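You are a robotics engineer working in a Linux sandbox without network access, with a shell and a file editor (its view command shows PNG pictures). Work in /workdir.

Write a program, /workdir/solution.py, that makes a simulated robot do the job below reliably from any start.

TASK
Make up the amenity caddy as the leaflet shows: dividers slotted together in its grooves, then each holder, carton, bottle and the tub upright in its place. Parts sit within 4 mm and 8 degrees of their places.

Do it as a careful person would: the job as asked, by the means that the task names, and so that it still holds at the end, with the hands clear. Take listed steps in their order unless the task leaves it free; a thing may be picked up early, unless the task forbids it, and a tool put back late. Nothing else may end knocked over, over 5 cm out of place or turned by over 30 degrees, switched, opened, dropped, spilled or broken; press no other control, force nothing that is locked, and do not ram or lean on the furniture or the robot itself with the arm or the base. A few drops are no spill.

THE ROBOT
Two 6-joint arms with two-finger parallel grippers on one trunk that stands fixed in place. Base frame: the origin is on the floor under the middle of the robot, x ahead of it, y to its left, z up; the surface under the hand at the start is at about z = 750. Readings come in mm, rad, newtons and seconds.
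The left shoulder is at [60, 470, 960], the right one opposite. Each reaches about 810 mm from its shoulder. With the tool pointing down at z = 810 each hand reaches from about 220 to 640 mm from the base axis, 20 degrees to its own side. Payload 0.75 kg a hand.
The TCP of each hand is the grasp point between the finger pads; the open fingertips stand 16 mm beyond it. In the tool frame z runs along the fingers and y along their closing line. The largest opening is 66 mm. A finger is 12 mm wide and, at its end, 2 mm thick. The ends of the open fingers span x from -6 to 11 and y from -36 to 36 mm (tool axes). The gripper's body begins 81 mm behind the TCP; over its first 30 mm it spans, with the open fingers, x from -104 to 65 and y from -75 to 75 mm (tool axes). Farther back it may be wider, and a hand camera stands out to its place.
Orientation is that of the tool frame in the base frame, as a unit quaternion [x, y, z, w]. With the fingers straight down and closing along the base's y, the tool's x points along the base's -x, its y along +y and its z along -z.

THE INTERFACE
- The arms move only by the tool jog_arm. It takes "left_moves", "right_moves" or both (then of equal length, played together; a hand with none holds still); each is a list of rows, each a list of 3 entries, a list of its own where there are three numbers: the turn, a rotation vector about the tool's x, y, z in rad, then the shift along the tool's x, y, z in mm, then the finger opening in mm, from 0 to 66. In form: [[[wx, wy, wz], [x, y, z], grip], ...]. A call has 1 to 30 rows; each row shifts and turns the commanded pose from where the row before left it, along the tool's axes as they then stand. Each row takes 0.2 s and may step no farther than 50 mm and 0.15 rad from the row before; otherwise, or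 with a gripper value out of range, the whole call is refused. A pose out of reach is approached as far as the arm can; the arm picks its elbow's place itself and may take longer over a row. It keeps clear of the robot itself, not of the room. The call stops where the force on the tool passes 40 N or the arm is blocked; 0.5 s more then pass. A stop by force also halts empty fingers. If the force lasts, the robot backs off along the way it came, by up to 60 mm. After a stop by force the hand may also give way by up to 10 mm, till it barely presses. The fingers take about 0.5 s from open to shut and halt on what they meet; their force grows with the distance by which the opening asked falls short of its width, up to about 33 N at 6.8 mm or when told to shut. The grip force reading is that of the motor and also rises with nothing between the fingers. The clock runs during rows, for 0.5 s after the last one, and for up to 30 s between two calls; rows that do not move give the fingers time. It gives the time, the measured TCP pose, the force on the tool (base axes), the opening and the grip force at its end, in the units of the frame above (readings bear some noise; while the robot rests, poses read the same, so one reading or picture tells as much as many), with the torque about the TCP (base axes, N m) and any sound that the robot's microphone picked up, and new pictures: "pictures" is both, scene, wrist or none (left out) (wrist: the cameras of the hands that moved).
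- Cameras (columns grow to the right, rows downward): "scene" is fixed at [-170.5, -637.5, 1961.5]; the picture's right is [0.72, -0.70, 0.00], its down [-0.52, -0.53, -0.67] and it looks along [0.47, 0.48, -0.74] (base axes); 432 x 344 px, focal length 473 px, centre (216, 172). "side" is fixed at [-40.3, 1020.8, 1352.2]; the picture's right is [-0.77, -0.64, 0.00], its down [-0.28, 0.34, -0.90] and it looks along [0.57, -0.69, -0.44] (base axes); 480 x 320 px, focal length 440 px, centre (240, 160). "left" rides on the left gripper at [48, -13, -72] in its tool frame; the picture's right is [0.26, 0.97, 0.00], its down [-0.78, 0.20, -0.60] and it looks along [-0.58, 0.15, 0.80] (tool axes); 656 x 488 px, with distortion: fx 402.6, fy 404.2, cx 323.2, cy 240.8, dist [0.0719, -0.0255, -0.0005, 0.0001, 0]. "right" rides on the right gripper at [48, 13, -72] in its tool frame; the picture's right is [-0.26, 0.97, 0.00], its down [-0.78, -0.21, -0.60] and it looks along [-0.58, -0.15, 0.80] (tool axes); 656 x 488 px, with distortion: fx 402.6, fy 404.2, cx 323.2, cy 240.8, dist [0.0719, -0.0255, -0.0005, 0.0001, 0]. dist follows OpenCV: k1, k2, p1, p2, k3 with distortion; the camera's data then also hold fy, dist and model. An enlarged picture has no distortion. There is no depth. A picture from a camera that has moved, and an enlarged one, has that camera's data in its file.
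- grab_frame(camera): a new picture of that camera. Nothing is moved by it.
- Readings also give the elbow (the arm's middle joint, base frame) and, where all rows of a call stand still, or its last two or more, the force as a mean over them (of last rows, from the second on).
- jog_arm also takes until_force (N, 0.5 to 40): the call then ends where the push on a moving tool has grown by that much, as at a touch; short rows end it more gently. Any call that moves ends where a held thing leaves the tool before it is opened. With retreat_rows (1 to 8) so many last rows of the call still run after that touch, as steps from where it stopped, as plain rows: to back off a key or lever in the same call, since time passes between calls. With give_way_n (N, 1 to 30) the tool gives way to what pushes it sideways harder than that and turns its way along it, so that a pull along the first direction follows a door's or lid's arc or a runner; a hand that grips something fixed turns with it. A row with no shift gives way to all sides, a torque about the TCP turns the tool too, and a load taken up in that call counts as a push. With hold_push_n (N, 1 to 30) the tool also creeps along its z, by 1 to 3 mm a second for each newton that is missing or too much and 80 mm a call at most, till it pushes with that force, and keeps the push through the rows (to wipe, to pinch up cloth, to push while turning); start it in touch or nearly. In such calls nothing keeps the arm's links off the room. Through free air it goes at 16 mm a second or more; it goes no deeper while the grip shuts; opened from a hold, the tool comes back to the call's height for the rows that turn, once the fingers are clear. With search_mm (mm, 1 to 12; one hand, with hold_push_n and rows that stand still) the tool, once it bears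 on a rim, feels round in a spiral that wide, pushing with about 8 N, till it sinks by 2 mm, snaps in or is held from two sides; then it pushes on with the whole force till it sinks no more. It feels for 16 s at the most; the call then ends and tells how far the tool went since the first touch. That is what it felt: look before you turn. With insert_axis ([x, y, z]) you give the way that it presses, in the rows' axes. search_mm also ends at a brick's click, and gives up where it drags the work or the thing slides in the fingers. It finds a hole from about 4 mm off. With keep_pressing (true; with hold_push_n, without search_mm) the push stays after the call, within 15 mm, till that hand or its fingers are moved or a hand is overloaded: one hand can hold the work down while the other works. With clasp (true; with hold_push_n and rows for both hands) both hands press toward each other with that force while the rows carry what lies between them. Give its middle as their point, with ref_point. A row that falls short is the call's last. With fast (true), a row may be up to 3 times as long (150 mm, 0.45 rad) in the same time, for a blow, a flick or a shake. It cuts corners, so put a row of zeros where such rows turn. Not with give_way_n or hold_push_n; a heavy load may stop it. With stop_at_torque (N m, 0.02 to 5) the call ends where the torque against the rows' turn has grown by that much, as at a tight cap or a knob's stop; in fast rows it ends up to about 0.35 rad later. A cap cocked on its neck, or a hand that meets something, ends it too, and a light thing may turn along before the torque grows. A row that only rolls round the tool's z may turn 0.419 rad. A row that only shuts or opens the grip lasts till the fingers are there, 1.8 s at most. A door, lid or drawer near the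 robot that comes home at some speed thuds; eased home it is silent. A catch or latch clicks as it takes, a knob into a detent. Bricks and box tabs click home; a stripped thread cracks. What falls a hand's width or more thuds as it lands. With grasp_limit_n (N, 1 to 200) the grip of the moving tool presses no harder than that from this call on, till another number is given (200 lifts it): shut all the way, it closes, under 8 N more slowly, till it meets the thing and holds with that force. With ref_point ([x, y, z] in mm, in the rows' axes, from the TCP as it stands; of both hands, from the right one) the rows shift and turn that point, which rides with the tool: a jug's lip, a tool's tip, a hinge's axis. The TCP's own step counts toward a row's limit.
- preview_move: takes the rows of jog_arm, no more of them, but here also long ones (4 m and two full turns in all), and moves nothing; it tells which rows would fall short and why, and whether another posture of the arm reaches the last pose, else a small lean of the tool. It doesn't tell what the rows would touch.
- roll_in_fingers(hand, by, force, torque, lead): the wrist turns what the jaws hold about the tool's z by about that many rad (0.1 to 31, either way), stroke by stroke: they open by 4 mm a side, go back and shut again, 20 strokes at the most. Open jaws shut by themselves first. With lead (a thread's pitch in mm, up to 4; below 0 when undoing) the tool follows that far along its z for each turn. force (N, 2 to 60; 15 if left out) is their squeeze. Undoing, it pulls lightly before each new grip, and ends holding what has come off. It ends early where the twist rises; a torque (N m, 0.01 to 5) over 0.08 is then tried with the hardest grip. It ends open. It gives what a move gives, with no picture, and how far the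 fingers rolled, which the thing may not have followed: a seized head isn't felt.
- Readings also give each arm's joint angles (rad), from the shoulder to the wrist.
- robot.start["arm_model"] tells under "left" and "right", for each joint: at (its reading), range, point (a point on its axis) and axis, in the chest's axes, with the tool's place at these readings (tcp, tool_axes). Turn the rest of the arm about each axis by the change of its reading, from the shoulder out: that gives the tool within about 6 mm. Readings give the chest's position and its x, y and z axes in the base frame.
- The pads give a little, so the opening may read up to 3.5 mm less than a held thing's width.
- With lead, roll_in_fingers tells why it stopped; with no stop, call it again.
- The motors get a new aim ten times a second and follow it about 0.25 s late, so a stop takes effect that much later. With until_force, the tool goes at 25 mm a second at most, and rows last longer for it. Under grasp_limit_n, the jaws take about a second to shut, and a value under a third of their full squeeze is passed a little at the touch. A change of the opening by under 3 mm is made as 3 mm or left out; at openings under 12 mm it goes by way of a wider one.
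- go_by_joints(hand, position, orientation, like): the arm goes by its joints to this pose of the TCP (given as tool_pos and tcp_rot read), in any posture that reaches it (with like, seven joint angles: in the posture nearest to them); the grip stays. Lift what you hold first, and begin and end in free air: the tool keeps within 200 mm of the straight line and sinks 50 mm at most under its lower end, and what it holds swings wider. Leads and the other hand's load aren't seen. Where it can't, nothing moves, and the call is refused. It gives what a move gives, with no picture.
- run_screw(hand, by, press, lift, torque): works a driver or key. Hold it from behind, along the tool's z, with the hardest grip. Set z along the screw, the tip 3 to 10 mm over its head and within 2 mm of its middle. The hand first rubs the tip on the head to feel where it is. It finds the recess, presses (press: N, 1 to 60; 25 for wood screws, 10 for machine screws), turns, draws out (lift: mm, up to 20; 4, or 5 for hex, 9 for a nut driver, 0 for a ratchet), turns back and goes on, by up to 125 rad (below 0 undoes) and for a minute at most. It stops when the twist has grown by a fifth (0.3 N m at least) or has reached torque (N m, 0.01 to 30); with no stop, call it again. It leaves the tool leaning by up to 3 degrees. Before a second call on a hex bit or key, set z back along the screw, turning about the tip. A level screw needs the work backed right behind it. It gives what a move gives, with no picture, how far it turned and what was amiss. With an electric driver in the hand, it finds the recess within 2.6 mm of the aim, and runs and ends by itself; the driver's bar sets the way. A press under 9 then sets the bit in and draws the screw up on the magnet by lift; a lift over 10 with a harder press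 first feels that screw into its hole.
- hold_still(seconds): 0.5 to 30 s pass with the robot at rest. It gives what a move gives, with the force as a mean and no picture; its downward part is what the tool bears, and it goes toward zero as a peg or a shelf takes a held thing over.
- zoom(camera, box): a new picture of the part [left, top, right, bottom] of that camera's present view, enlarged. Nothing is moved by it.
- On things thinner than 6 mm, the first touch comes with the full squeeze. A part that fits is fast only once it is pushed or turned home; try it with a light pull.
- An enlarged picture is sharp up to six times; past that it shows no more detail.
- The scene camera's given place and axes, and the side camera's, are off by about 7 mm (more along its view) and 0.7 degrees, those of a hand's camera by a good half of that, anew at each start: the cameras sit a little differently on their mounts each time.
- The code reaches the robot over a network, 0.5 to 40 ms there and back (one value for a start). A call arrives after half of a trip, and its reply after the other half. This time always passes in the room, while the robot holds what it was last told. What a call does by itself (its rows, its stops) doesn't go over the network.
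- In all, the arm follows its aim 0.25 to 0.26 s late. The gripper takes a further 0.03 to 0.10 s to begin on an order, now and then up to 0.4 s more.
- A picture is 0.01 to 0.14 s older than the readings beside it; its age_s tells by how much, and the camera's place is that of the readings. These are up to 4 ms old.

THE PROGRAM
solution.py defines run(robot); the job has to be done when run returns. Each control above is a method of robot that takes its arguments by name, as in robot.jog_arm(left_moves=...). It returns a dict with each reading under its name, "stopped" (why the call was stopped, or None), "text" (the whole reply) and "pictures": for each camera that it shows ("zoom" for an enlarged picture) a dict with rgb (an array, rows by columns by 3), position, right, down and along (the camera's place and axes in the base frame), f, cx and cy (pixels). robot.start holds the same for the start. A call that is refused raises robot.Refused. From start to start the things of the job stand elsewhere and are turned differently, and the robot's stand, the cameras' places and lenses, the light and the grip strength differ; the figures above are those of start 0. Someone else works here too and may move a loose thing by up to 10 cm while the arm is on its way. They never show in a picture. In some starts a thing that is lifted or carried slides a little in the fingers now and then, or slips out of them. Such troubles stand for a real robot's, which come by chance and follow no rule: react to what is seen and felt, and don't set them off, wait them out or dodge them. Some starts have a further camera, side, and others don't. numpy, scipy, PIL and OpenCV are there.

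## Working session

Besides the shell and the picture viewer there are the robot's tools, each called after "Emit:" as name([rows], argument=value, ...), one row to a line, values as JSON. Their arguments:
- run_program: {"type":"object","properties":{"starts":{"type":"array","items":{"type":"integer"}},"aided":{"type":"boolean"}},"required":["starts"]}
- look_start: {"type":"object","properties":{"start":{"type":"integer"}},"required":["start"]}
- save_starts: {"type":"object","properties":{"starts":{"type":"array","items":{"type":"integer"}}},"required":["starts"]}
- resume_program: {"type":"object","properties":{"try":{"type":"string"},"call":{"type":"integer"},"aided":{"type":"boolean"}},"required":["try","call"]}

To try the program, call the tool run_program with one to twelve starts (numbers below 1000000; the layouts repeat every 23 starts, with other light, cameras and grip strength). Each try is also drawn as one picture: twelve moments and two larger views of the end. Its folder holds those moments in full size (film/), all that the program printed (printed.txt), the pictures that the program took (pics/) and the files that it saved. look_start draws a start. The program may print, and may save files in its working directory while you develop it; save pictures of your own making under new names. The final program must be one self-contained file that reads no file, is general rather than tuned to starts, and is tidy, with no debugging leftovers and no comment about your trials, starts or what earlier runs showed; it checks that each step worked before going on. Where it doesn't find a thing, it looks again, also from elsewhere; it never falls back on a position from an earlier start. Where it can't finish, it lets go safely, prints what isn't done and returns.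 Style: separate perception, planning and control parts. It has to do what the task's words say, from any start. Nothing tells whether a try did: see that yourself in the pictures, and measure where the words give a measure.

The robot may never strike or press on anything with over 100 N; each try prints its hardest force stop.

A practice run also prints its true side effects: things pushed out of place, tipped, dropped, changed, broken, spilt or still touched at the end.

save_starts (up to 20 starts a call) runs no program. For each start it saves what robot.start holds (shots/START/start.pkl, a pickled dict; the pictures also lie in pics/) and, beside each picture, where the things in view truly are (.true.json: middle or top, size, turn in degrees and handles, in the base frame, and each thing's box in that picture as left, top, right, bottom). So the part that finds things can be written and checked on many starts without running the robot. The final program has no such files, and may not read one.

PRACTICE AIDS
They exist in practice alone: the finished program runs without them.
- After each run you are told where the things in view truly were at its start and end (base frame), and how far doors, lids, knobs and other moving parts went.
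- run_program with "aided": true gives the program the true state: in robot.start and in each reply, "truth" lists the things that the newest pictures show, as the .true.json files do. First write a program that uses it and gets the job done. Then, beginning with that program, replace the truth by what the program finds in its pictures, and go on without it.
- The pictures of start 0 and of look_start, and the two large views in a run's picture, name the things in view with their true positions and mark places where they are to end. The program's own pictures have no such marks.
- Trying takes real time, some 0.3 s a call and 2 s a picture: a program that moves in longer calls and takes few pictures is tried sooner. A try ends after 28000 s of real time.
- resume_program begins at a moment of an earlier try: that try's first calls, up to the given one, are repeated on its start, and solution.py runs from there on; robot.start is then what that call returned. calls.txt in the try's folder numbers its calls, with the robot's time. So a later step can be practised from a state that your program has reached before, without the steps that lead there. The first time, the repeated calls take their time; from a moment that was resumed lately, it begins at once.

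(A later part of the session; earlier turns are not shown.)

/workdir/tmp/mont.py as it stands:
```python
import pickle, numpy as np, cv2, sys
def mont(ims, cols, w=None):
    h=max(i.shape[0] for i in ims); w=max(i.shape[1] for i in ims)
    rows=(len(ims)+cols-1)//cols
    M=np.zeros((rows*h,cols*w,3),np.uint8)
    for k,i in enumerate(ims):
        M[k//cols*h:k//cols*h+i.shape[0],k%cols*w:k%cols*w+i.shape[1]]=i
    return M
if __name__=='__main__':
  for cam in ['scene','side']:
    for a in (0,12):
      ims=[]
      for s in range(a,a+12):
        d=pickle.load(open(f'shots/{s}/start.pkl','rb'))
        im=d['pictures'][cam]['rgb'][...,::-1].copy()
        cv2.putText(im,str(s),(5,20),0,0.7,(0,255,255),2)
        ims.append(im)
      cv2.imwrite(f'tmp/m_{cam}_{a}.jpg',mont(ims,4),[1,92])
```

View /workdir/tmp/m_scene_0.jpg

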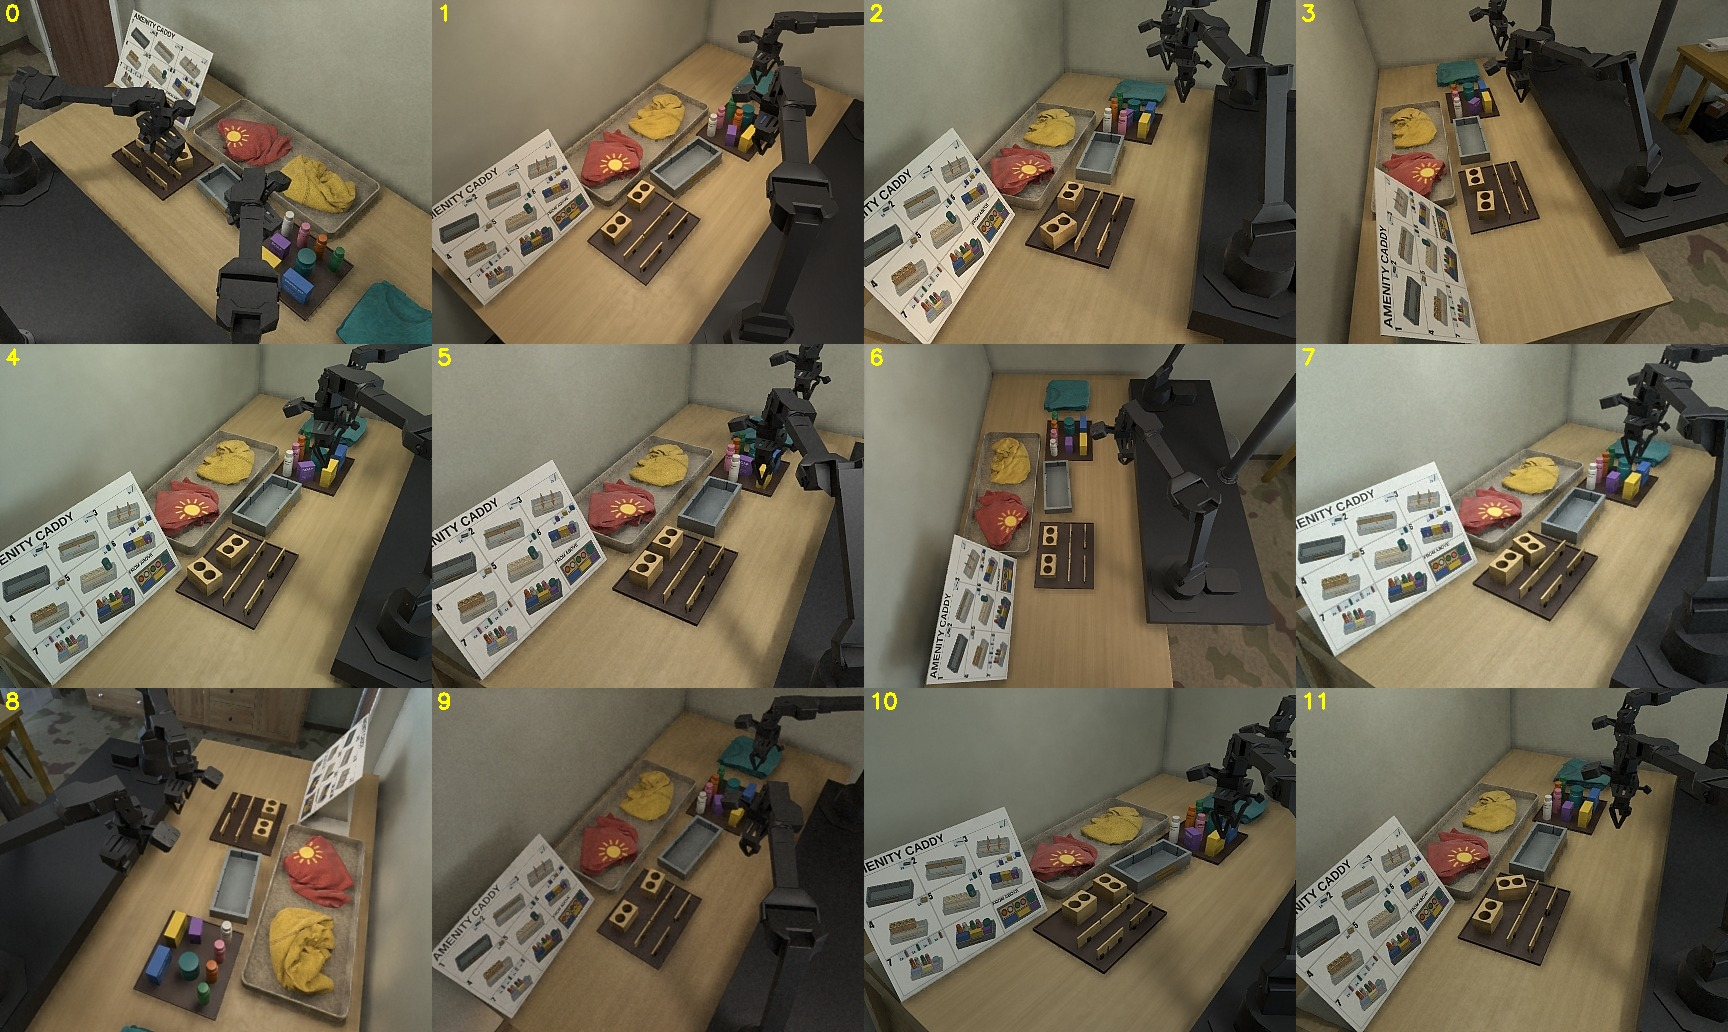

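View /workdir/tmp/m_side_0.jpg

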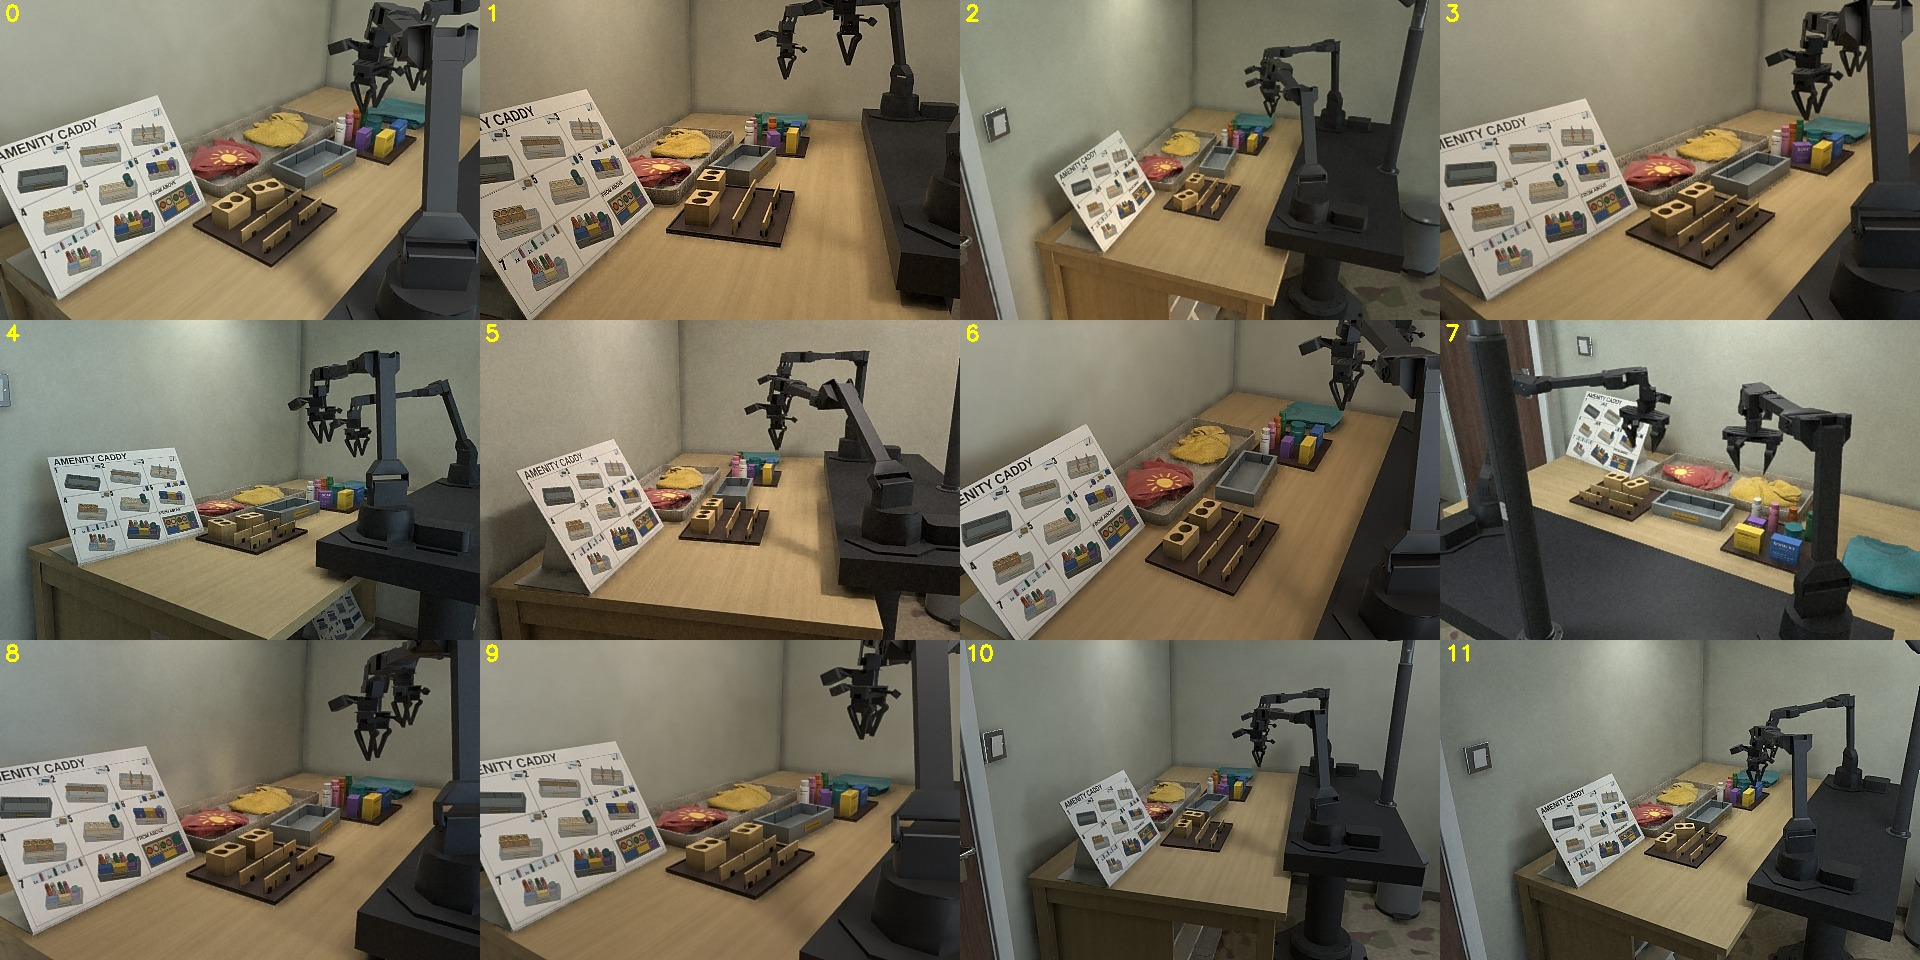

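```bash
cd /workdir; cat > solution.py <<'E'
import numpy as np, cv2
def run(robot):
    def z(cam, box, name):
        r=robot.zoom(camera=cam, box=box)
        p=r['pictures']['zoom']
        print(name, p['rgb'].shape, {k:v for k,v in p.items() if k!='rgb'}, r.get('time_s'))
        cv2.imwrite(name+'.png', p['rgb'][...,::-1])
        return r
    r=z('side',[0,90,210,300],'leaf')
    print(r['text'])
    z('side',[0,130,90,210],'l1')
    z('side',[65,115,135,175],'l2')
    z('side',[115,95,185,155],'l3')
    z('side',[25,180,105,250],'l4')
    z('side',[80,160,150,220],'l5')
    z('side',[130,140,200,195],'l6')
    z('side',[45,225,125,295],'l7')
    z('side',[100,195,170,255],'l8')
    z('side',[145,172,210,225],'l9')
    z('side',[270,125,360,195],'caddy')
    z('side',[190,170,340,270],'fit')
    z('side',[325,95,425,170],'toil')
    z('left',[330,90,650,320],'lfit')
    print([m for m in dir(robot) if not m.startswith('__')])
E
```

```text
(no output)
```

Emit:
run_program(starts=[0])

```text
start 0: the program ran to its end; ended at 1 s after 14 calls; force stops 0; side effects: none; picture: runs/003_start0/film.png
truly, at the start (base frame, mm): amenity caddy middle [527.0, -12.0, 772.0], turned -96.0 degrees; long divider middle [462.0, 290.0, 772.0], turned -90.0 degrees; short divider middle [402.0, 358.0, 772.0], turned -90.0 degrees; short divider middle [402.0, 222.0, 772.0], turned -90.0 degrees; bottle holder middle [542.0, 350.0, 779.0], turned -90.0 degrees; bottle holder middle [526.0, 237.0, 779.0], turned 66.0 degrees; orange shampoo bottle middle [557.0, -324.0, 802.0], turned -89.0 degrees; white conditioner bottle middle [554.0, -208.0, 802.0], turned -89.0 degrees; green shower gel bottle middle [559.0, -382.0, 802.0], turned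 -89.0 degrees; pink lotion bottle middle [556.0, -266.0, 802.0], turned -89.0 degrees; blue dental kit carton middle [420.0, -353.0, 789.0], turned -89.0 degrees; yellow shower cap carton middle [417.0, -243.0, 789.0], turned -89.0 degrees; purple soap carton middle [485.0, -237.0, 786.0], turned -89.0 degrees; teal cotton pad tub middle [492.0, -323.0, 792.0], turned 68.0 degrees; toiletries tray middle [487.0, -296.0, 755.0], turned -89.0 degrees; fittings tray middle [480.0, 290.0, 759.0], turned -90.0 degrees
truly, at the end (base frame, mm): amenity caddy middle [527.0, -12.0, 772.0], turned -96.0 degrees; long divider middle [462.0, 290.0, 772.0], turned -90.0 degrees; short divider middle [402.0, 358.0, 772.0], turned -90.0 degrees; short divider middle [402.0, 222.0, 772.0], turned -90.0 degrees; bottle holder middle [542.0, 350.0, 779.0], turned -90.0 degrees; bottle holder middle [526.0, 237.0, 779.0], turned 66.0 degrees; orange shampoo bottle middle [557.0, -324.0, 802.0], turned -89.0 degrees; white conditioner bottle middle [554.0, -208.0, 802.0], turned -89.0 degrees; green shower gel bottle middle [559.0, -382.0, 802.0], turned -89.0 degrees; pink lotion bottle middle [556.0, -266.0, 802.0], turned -89.0 degrees; blue dental kit carton middle [420.0, -353.0, 789.0], turned -89.0 degrees; yellow shower cap carton middle [417.0, -243.0, 789.0], turned -89.0 degrees; purple soap carton middle [485.0, -237.0, 786.0], turned -89.0 degrees; teal cotton pad tub middle [492.0, -323.0, 792.0], turned 68.0 degrees; toiletries tray middle [487.0, -296.0, 755.0], turned -89.0 degrees; fittings tray middle [480.0, 290.0, 759.0], turned -90.0 degrees
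 array([-0.2779,  0.3376, -0.8993]), 'along': array([ 0.5715, -0.6944, -0.4373]), 'f': 2009.6, 'cx': 1040.0, 'cy': -91.4, 'age_s': 0.085} None
l5 (320, 480, 3) {'position': array([ -40.3, 1020.8, 1352.2]), 'right': array([-0.7721, -0.6354,  0.    ]), 'down': array([-0.2779,  0.3376, -0.8993]), 'along': array([ 0.5715, -0.6944, -0.4373]), 'f': 2344.5, 'cx': 906.7, 'cy': 0.0, 'age_s': 0.092} None
l6 (320, 480, 3) {'position': array([ -40.3, 1020.8, 1352.2]), 'right': array([-0.7721, -0.6354,  0.    ]), 'down': array([-0.2779,  0.3376, -0.8993]), 'along': array([ 0.5715, -0.6944, -0.4373]), 'f': 2557.7, 'cx': 676.4, 'cy': 116.4, 'age_s': 0.099} None
l7 (320, 480, 3) {'position': array([ -40.3, 1020.8, 1352.2]), 'right': array([-0.7721, -0.6354,  0.    ]), 'down': array([-0.2779,  0.3376, -0.8993]), 'along': array([ 0.5715, -0.6944, -0.4373]), 'f': 2009.6, 'cx': 948.6, 'cy': -297.1, 'age_s': 0.106} None
l8 (320, 480, 3) {'position': array([ -40.3, 1020.8, 1352.2]), 'right': array([-0.7721, -0.6354,  0.    ]), 'down': array([-0.2779,  0.3376, -0.8993]), 'along': array([ 0.5715, -0.6944, -0.4373]), 'f': 2344.5, 'cx': 800.0, 'cy': -186.7, 'age_s': 0.089} None
l9 (320, 480, 3) {'position': array([ -40.3, 1020.8, 1352.2]), 'right': array([-0.7721, -0.6354,  0.    ]), 'down': array([-0.2779,  0.3376, -0.8993]), 'along': array([ 0.5715, -0.6944, -0.4373]), 'f': 2654.2, 'cx': 617.4, 'cy': -72.5, 'age_s': 0.106} None
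caddy (320, 480, 3) {'position': array([ -40.3, 1020.8, 1352.2]), 'right': array([-0.7721, -0.6354,  0.    ]), 'down': array([-0.2779,  0.3376, -0.8993]), 'along': array([ 0.5715, -0.6944, -0.4373]), 'f': 2009.6, 'cx': -102.9, 'cy': 160.0, 'age_s': 0.113} None
fit (320, 480, 3) {'position': array([ -40.3, 1020.8, 1352.2]), 'right': array([-0.7721, -0.6354,  0.    ]), 'down': array([-0.2779,  0.3376, -0.8993]), 'along': array([ 0.5715, -0.6944, -0.4373]), 'f': 1406.7, 'cx': 160.0, 'cy': -32.0, 'age_s': 0.096} None
toil (320, 480, 3) {'position': array([ -40.3, 1020.8, 1352.2]), 'right': array([-0.7721, -0.6354,  0.    ]), 'down': array([-0.2779,  0.3376, -0.8993]), 'along': array([ 0.5715, -0.6944, -0.4373]), 'f': 1875.6, 'cx': -336.0, 'cy': 277.3, 'age_s': 0.103} None
lfit (489, 656, 3) {'position': array([ 294.5,   80.9, 1099.2]), 'right': array([-0.2553,  0.9668,  0.0126]), 'down': array([0.7809, 0.1985, 0.5924]), 'along': array([ 0.5702,  0.161 , -0.8056]), 'f': 854.6, 'cx': -14.3, 'cy': 318.7, 'age_s': 0.094} None
['Refused', '_answer', '_n', 'start']
```

```bash
cd /workdir; ls runs/003_start0 runs/003_start0/pics; cat runs/003_start0/calls.txt; cat > tmp/m2.py <<'E'
import sys,cv2
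sys.path.insert(0,'tmp')
from mont import mont
out=sys.argv[1]; cols=int(sys.argv[2])
cv2.imwrite(out,mont([cv2.imread(f) for f in sys.argv[3:]],cols),[1,93])
E
cd runs/003_start0; python3 - <<'E'
import sys,cv2,glob
sys.path.insert(0,'/workdir/tmp')
from mont import mont
fs=glob.glob('**/l[1-9].png',recursive=True); print(fs)
cv2.imwrite('/workdir/tmp/a.jpg',mont([cv2.imread(f) for f in sorted(fs)],3),[1,95])
E
```

```text
runs/003_start0:
caddy.png
calls.txt
film
film.png
fit.png
l1.png
l2.png
l3.png
l4.png
l5.png
l6.png
l7.png
l8.png
l9.png
leaf.png
lfit.png
pics
printed.txt
solution.py
toil.png

runs/003_start0/pics:
000_left.json
000_left.png
000_right.json
000_right.png
000_scene.json
000_scene.png
000_side.json
000_side.png
001_zoom.json
001_zoom.png
002_zoom.json
002_zoom.png
003_zoom.json
003_zoom.png
004_zoom.json
004_zoom.png
005_zoom.json
005_zoom.png
006_zoom.json
006_zoom.png
007_zoom.json
007_zoom.png
008_zoom.json
008_zoom.png
009_zoom.json
009_zoom.png
010_zoom.json
010_zoom.png
011_zoom.json
011_zoom.png
012_zoom.json
012_zoom.png
013_zoom.json
013_zoom.png
014_zoom.json
014_zoom.png
1 0.1 s zoom
2 0.1 s zoom
3 0.1 s zoom
4 0.2 s zoom
5 0.2 s zoom
6 0.3 s zoom
7 0.3 s zoom
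8 0.4 s zoom
9 0.4 s zoom
10 0.5 s zoom
11 0.5 s zoom
12 0.6 s zoom
13 0.6 s zoom
14 0.6 s zoom
['l1.png', 'l2.png', 'l6.png', 'l3.png', 'l9.png', 'l4.png', 'l5.png', 'l8.png', 'l7.png']
```

View /workdir/tmp/a.jpg

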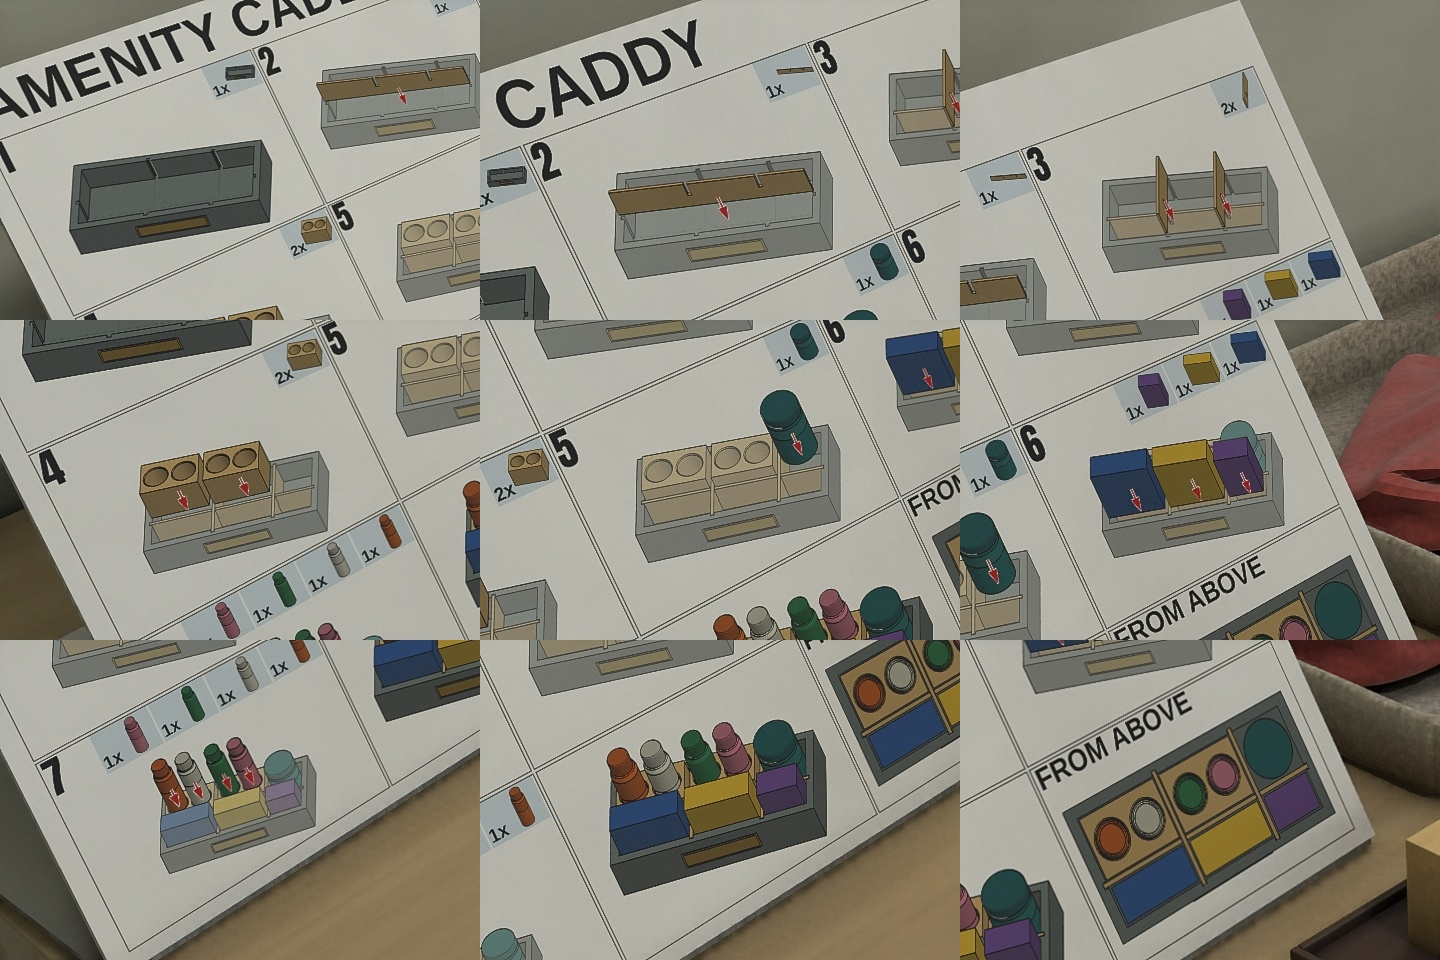

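```bash
cd /workdir; R=runs/003_start0; python3 tmp/m2.py tmp/a.jpg 2 $R/caddy.png $R/fit.png $R/toil.png $R/lfit.png
```

```text
(no output)
```

View /workdir/tmp/a.jpg

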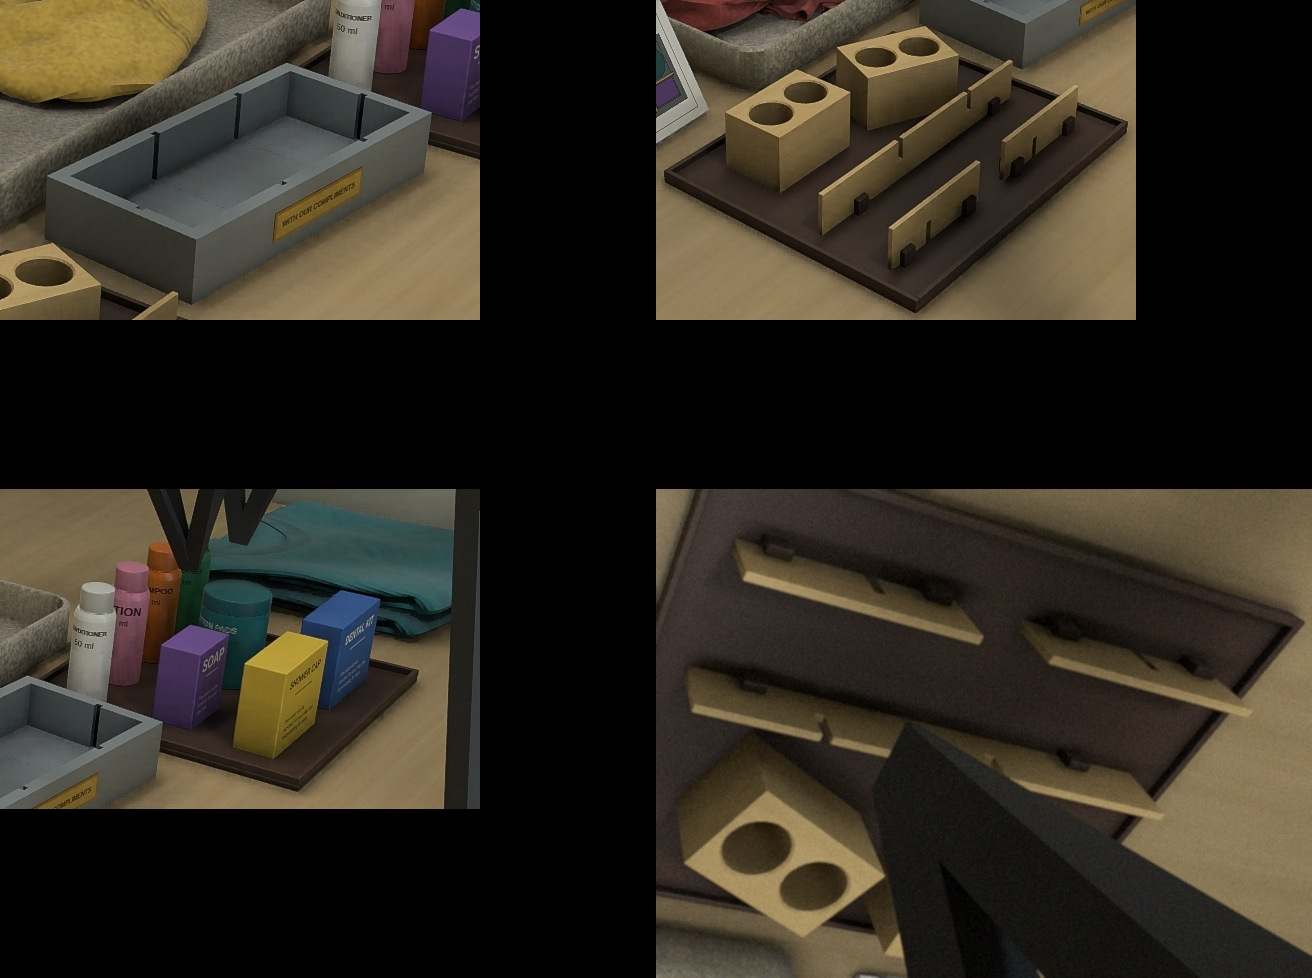

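View /workdir/runs/003_start0/film.png

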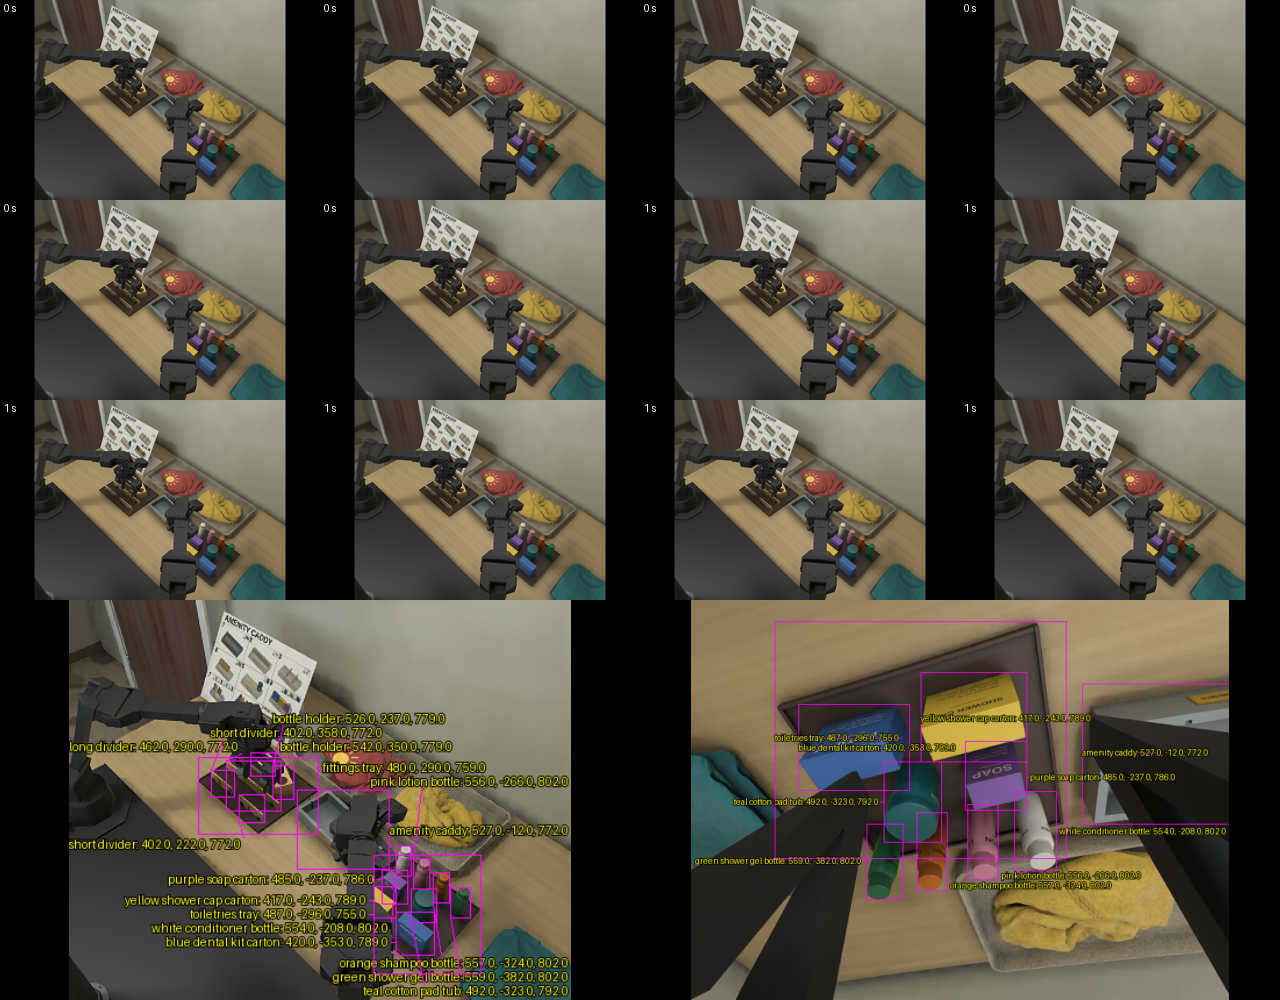

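```bash
cd /workdir; cat > tmp/ov.py <<'E'
import pickle, json, numpy as np, cv2, glob
def truth(s):
    T={}
    for f in glob.glob(f'shots/{s}/pics/*.true.json'):
        for t in json.load(open(f))['things']:
            T[(t['name'],tuple(t['centre']))]=t
    return [T[k] for k in sorted(T)]
if __name__=='__main__':
  ab={'amenity caddy':'CAD','blue dental kit carton':'blu','bottle holder':'H','fittings tray':'FT','green shower gel bottle':'gr','long divider':'L','orange shampoo bottle':'or','pink lotion bottle':'pi','purple soap carton':'soap','short divider':'S','teal cotton pad tub':'tub','toiletries tray':'TT','white conditioner bottle':'wh','yellow shower cap carton':'yel'}
  for s in range(23):
    o=[]
    for t in truth(s):
        if t['name'] in ab and ab[t['name']] not in('FT',):
            n=ab[t['name']]
            o.append(f"{n}({t['centre'][0]:.0f},{t['centre'][1]:.0f}"+(f",{t['yaw']:.0f})" if n not in('gr','or','pi','wh','tub') else ')'))
    print(s,' '.join(o))
  print({(t['name'],tuple(t['size']),tuple(t['foot_top_z'])) for s in range(40) for t in truth(s)})
E
python3 tmp/ov.py
cat > tmp/plan.py <<'E'
import sys; sys.path.insert(0,'tmp')
from ov import truth
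from mont import mont
import numpy as np, cv2
col={'blue':(200,80,0),'green':(0,160,0),'orange':(0,120,255),'pink':(200,150,255),'purple':(180,0,140),'teal':(130,130,0),'white':(160,160,160),'yellow':(0,210,230)}
ims=[]
for s in range(23):
    im=np.full((170,560,3),255,np.uint8)
    P=lambda x,y:(int(280-y*0.5+25),int(170-(x-320)*0.5))
    for t in truth(s):
        c=col.get(t['name'].split()[0],(0,0,0)); x,y,_=t['centre']; a=np.radians(t['yaw']); l,w,_=t['size']
        if 'bottle' in t['name'] and 'holder' not in t['name'] or 'tub' in t['name']:
            cv2.circle(im,P(x,y),int(l/4),c,-1)
        else:
            pts=[P(x+np.cos(a)*l/2*i-np.sin(a)*w/2*j,y+np.sin(a)*l/2*i+np.cos(a)*w/2*j) for i,j in[(1,1),(1,-1),(-1,-1),(-1,1)]]
            cv2.polylines(im,[np.array(pts)],True,c,1,cv2.LINE_AA)
            if 'caddy' in t['name']: cv2.circle(im,P(x+np.sin(a)*w/2,y-np.cos(a)*w/2),4,(0,0,255),-1)
    cv2.putText(im,str(s),(5,20),0,0.7,(0,0,0),2); cv2.line(im,P(320,0),P(350,0),(0,0,0))
    ims.append(im)
cv2.imwrite('tmp/a.png',mont(ims,3))
E
python3 tmp/plan.py
```

```text
0 CAD(527,-12,-96) blu(420,-353,-89) H(526,237,66) H(542,350,-90) gr(559,-382) L(462,290,-90) or(557,-324) pi(556,-266) soap(485,-237,-89) S(402,222,-90) S(402,358,-90) tub(492,-323) TT(487,-296,-89) wh(554,-208) yel(417,-243,-89)
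1 CAD(524,47,-98) blu(412,-300,-90) H(542,400,-90) H(563,256,-87) gr(547,-302) L(462,340,-90) or(487,-240) pi(550,-216) soap(472,-167,-66) S(402,272,-90) S(402,408,-90) tub(480,-300) TT(480,-245,-90) wh(550,-158) yel(412,-190,-90)
2 CAD(522,30,-87) blu(417,-316,-91) H(528,428,-118) H(545,282,-92) gr(554,-351) L(467,344,-92) or(557,-273) pi(498,-176) soap(497,-247,72) S(405,278,-92) S(408,414,-92) tub(484,-318) TT(486,-263,-91) wh(558,-177) yel(419,-206,-91)
3 CAD(526,-13,90) blu(412,-350,-90) H(531,350,-98) H(547,232,-89) gr(550,-382) L(467,291,-89) or(550,-324) pi(550,-266) soap(472,-227,-138) S(405,358,-89) S(408,222,-89) tub(480,-350) TT(480,-295,-90) wh(550,-208) yel(412,-240,-90)
4 CAD(533,143,-93) blu(412,-200,-90) H(525,395,-100) H(545,511,-18) gr(550,-232) L(463,435,-90) or(550,-174) pi(550,-116) soap(487,-65,-139) S(403,368,-90) S(404,504,-90) tub(472,-151) TT(480,-145,-90) wh(550,-58) yel(412,-90,-90)
5 CAD(514,-58,-89) blu(412,-401,-90) H(546,179,-90) H(546,299,-90) gr(550,-435) L(466,239,-90) or(550,-377) pi(551,-319) soap(494,-318,-6) S(405,171,-90) S(406,307,-90) tub(480,-402) TT(481,-347,-90) wh(511,-257) yel(413,-291,-90)
6 CAD(530,28,-84) blu(418,-310,-89) H(542,280,-90) H(542,400,-90) gr(556,-340) L(462,340,-90) or(556,-282) pi(555,-224) soap(484,-194,-89) S(402,272,-90) S(402,408,-90) tub(486,-309) wh(554,-166) yel(416,-200,-89)
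7 CAD(511,54,-86) blu(412,-300,-90) H(532,303,-20) H(542,400,-90) gr(550,-332) L(462,340,-90) or(550,-274) pi(550,-216) soap(480,-185,-90) S(402,272,-90) S(402,408,-90) tub(480,-300) TT(480,-245,-90) wh(550,-158) yel(412,-190,-90)
8 CAD(523,83,-85) blu(412,-250,-90) H(542,326,-90) H(542,446,-90) gr(550,-282) L(462,386,-90) or(550,-224) pi(550,-166) soap(466,-123,103) S(402,318,-90) S(402,454,-90) tub(489,-227) TT(480,-195,-90) wh(550,-108) yel(412,-140,-90)
9 CAD(496,-64,-96) blu(417,-396,-89) H(528,149,96) H(543,299,-91) gr(555,-426) L(463,240,-91) or(555,-368) pi(554,-310) soap(497,-290,-59) S(402,172,-91) S(403,308,-91) tub(485,-395) TT(484,-340,-89) wh(553,-252) yel(415,-286,-89)
10 CAD(566,43,-99) blu(462,-300,-90) H(580,239,173) H(591,357,-89) gr(600,-332) L(512,340,-90) or(600,-274) pi(543,-230) soap(535,-165,151) S(452,272,-90) S(452,408,-90) tub(526,-320) TT(530,-245,-90) wh(600,-158) yel(462,-190,-90)
11 CAD(562,58,-90) blu(466,-299,-92) H(577,274,33) H(592,400,-90) gr(603,-335) L(512,340,-90) or(605,-277) pi(589,-221) soap(537,-186,-92) S(452,272,-90) S(452,408,-90) tub(534,-301) TT(536,-246,-92) wh(608,-161) yel(469,-189,-92)
12 CAD(577,83,-97) blu(464,-255,-91) H(589,442,-104) H(595,328,-92) gr(601,-291) L(517,391,-92) or(603,-233) pi(604,-175) soap(552,-145,75) S(455,325,-92) S(460,461,-92) tub(533,-285) TT(533,-202,-91) wh(606,-117) yel(467,-145,-91)
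13 CAD(526,-58,-94) blu(412,-400,-90) H(530,300,72) H(531,167,112) gr(550,-432) L(472,240,-90) or(550,-374) pi(550,-316) soap(462,-332,103) S(412,172,-90) S(413,308,-90) tub(480,-400) TT(480,-345,-90) wh(550,-258) yel(412,-290,-90)
14 CAD(554,84,-93) blu(462,-250,-90) H(584,476,-62) H(587,307,-52) gr(600,-282) L(512,390,-90) or(600,-224) pi(600,-166) soap(534,-154,-127) S(452,322,-90) S(452,458,-90) tub(530,-250) TT(530,-195,-90) wh(600,-108) yel(462,-140,-90)
15 CAD(569,98,-99) blu(462,-250,-90) H(569,321,-103) H(592,450,-90) gr(600,-282) L(512,390,-90) or(600,-224) pi(600,-166) soap(537,-115,158) S(452,322,-90) S(452,458,-90) tub(522,-283) TT(530,-195,-90) wh(600,-108) yel(462,-140,-90)
16 CAD(558,-14,-95) blu(465,-364,-92) H(594,222,-89) H(599,358,4) gr(602,-400) L(513,281,-89) or(604,-342) pi(605,-284) soap(537,-291,91) S(453,348,-89) S(454,212,-89) tub(533,-366) TT(535,-311,-92) wh(586,-228) yel(468,-254,-92)
17 CAD(573,98,-97) blu(469,-246,-90) H(573,310,83) H(582,477,-32) gr(607,-277) L(512,390,-90) or(607,-219) pi(607,-161) soap(537,-131,-90) S(452,322,-90) S(452,458,-90) tub(538,-229) TT(537,-191,-90) wh(606,-103) yel(469,-136,-90)
18 CAD(531,-69,-85) blu(412,-400,-90) H(542,180,-90) H(542,300,-90) gr(550,-432) L(462,240,-90) or(550,-374) pi(550,-316) soap(494,-262,111) S(402,172,-90) S(402,308,-90) tub(480,-400) TT(480,-345,-90) wh(489,-335) yel(412,-290,-90)
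19 CAD(558,147,-97) blu(462,-200,-90) H(563,347,-93) H(579,487,132) gr(600,-232) L(512,440,-90) or(600,-174) pi(539,-138) soap(527,-55,50) S(452,372,-90) S(452,508,-90) tub(530,-200) TT(530,-145,-90) wh(600,-58) yel(462,-90,-90)
20 CAD(493,91,-94) blu(412,-250,-90) H(532,353,-137) H(556,472,-122) gr(550,-282) L(468,397,-91) or(550,-224) pi(550,-166) soap(488,-170,76) S(407,330,-91) S(410,466,-91) tub(480,-250) TT(480,-195,-90) wh(550,-108) yel(412,-140,-90)
21 CAD(500,44,-100) blu(421,-319,-88) H(525,390,64) H(542,280,-90) gr(560,-347) L(462,340,-90) or(558,-289) pi(557,-231) soap(486,-202,-88) S(402,272,-90) S(402,408,-90) tub(494,-283) wh(555,-173) yel(418,-209,-88)
22 CAD(533,35,-96) blu(412,-300,-90) H(523,411,-179) H(542,280,-90) gr(550,-332) L(462,340,-90) or(550,-274) pi(550,-216) soap(480,-185,-90) S(402,272,-90) S(402,408,-90) tub(480,-300) TT(480,-245,-90) wh(550,-158) yel(412,-190,-90)
{('folded teal t-shirt', (215.0, 244.0, 21.0), (748.0, 772.0)), ('amenity caddy', (252.0, 116.0, 44.0), (750.0, 794.0)), ('purple soap carton', (52.0, 32.0, 62.0), (755.0, 817.0)), ('short divider', (103.0, 4.0, 34.0), (755.0, 789.0)), ('yellow shower cap carton', (80.0, 32.0, 68.0), (755.0, 823.0)), ('pink lotion bottle', (31.0, 31.0, 95.0), (755.0, 850.0)), ('teal cotton pad tub', (52.0, 52.0, 74.0), (755.0, 829.0)), ('white conditioner bottle', (31.0, 31.0, 95.0), (755.0, 850.0)), ('toiletries tray', (250.0, 230.0, 11.0), (750.0, 761.0)), ('green shower gel bottle', (31.0, 31.0, 95.0), (755.0, 850.0)), ('bottle holder', (81.0, 53.0, 48.0), (755.0, 803.0)), ('long divider', (239.0, 4.0, 34.0), (755.0, 789.0)), ('folded teal t-shirt', (215.0, 244.0, 21.0), (771.0, 791.0)), ('orange shampoo bottle', (31.0, 31.0, 95.0), (755.0, 850.0)), ('fittings tray', (280.0, 230.0, 18.0), (750.0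, 768.0)), ('blue dental kit carton', (80.0, 32.0, 68.0), (755.0, 823.0))}
```

View /workdir/tmp/a.png

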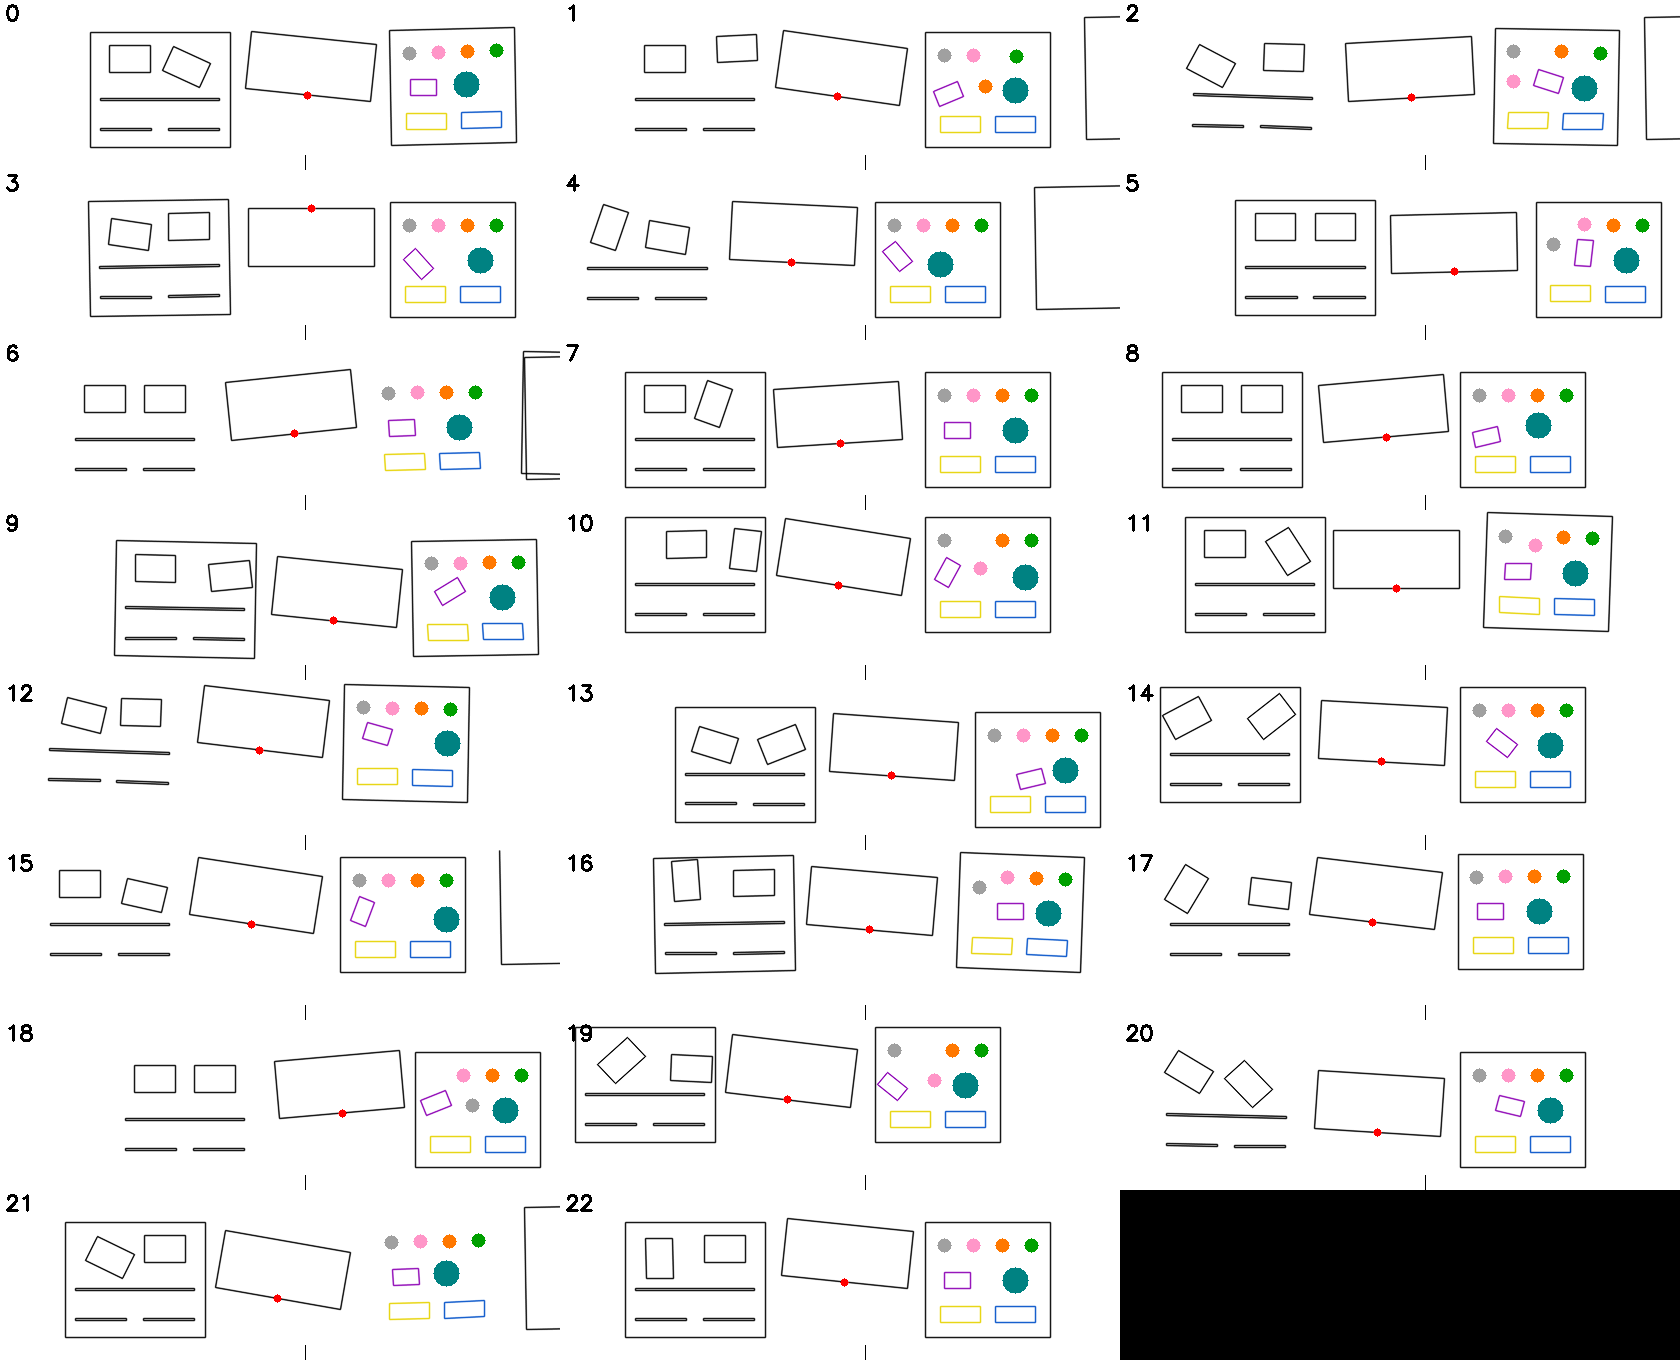

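```bash
cd /workdir; mkdir -p dev; cat > dev/base0.py <<'E'
import numpy as np, cv2, pickle, time
from scipy.spatial.transform import Rotation as Rot
np.set_printoptions(precision=2, suppress=True, linewidth=170)
def rv(v): return Rot.from_rotvec(v).as_matrix()
def vr(R): return Rot.from_matrix(R).as_rotvec()
DOWN=np.diag([-1.,1,-1])
def tool(yaw=0,lean=0):
    return rv([0,0,np.radians(yaw)])@rv([0,-np.radians(lean),0])@DOWN
class A:
    def __init__(s,robot):
        s.robot=robot; s.r=robot.start; s.cmd={h:s.pose(h) for h in('left','right')}; s.grip={h:66 for h in s.cmd}; s.log=[]
    def pose(s,h): return np.array(s.r[h+'_tool_pos'],float), Rot.from_quat(s.r[h+'_tcp_rot']).as_matrix()
    def rows(s,h,p,R,step=40,astep=0.12,n=None):
        p0,R0=s.cmd[h]; w=vr(R0.T@R)
        n=n or max(1,int(np.ceil(max(np.linalg.norm(p-p0)/step,np.linalg.norm(w)/astep))))
        return [[list(w/n),list((R0@rv(w*i/n)).T@(p-p0)/n),s.grip[h]] for i in range(n)]
    def go(s,h,p,R=None,grip=None,still=0,step=40,n=None,quiet=False,**kw):
        p=np.array(p,float); R=s.cmd[h][1] if R is None else R
        if grip is not None: s.grip[h]=grip
        rows=s.rows(h,p,R,step,n=n)+[[[0,0,0],[0,0,0],s.grip[h]]]*still
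        t=time.time()
        s.r=s.robot.jog_arm(**{h+'_moves':rows},**kw); s.cmd[h]=(p,R)
        m,M=s.pose(h)
        s.log.append(dict(h=h,cmd=(p,R),r={k:v for k,v in s.r.items() if k!='pictures'}))
        if not quiet: print(f"t={s.r['time_s']:.1f} {h} cmd",p,'err',m-p,np.degrees(vr(M@R.T)),'F',s.r[h+'_force'],'op',s.r[h+'_opening'],s.r['stopped'] or '',f'({time.time()-t:.1f}s)')
        return s.r
E
cat dev/base0.py > solution.py; cat >> solution.py <<'E'
def run(robot):
    a=A(robot)
    print(robot.start.keys())
    a.go('left',[350,200,1000],tool(0))
    print(a.r['text'])
    for i in range(3): a.go('left',a.cmd['left'][0])
    a.go('left',[400,200,880],tool(0))
    for i in range(2): a.go('left',a.cmd['left'][0])
    for d in ([1,0,0],[-1,0,0],[0,1,0],[0,-1,0],[0,0,1],[0,0,-1]):
        for i in range(8): a.go('left',a.cmd['left'][0]+np.array(d)*1.5)
    a.go('left',[400,200,900],tool(0),grip=4,still=3,pictures='both')
    a.go('left',[400,200,900],tool(0),grip=32,still=3,pictures='wrist')
    a.go('left',[400,100,900],tool(-30,10),grip=66,still=1,pictures='wrist')
    a.go('right',[400,-120,920],tool(30,10),grip=66,still=1,pictures='wrist')
    print(a.r['text'])
    r=robot.preview_move(left_moves=[[[0,0,0],[-200,0,0],66]])
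    print(r['text'], r.keys())
E
```

```text
(no output)
```

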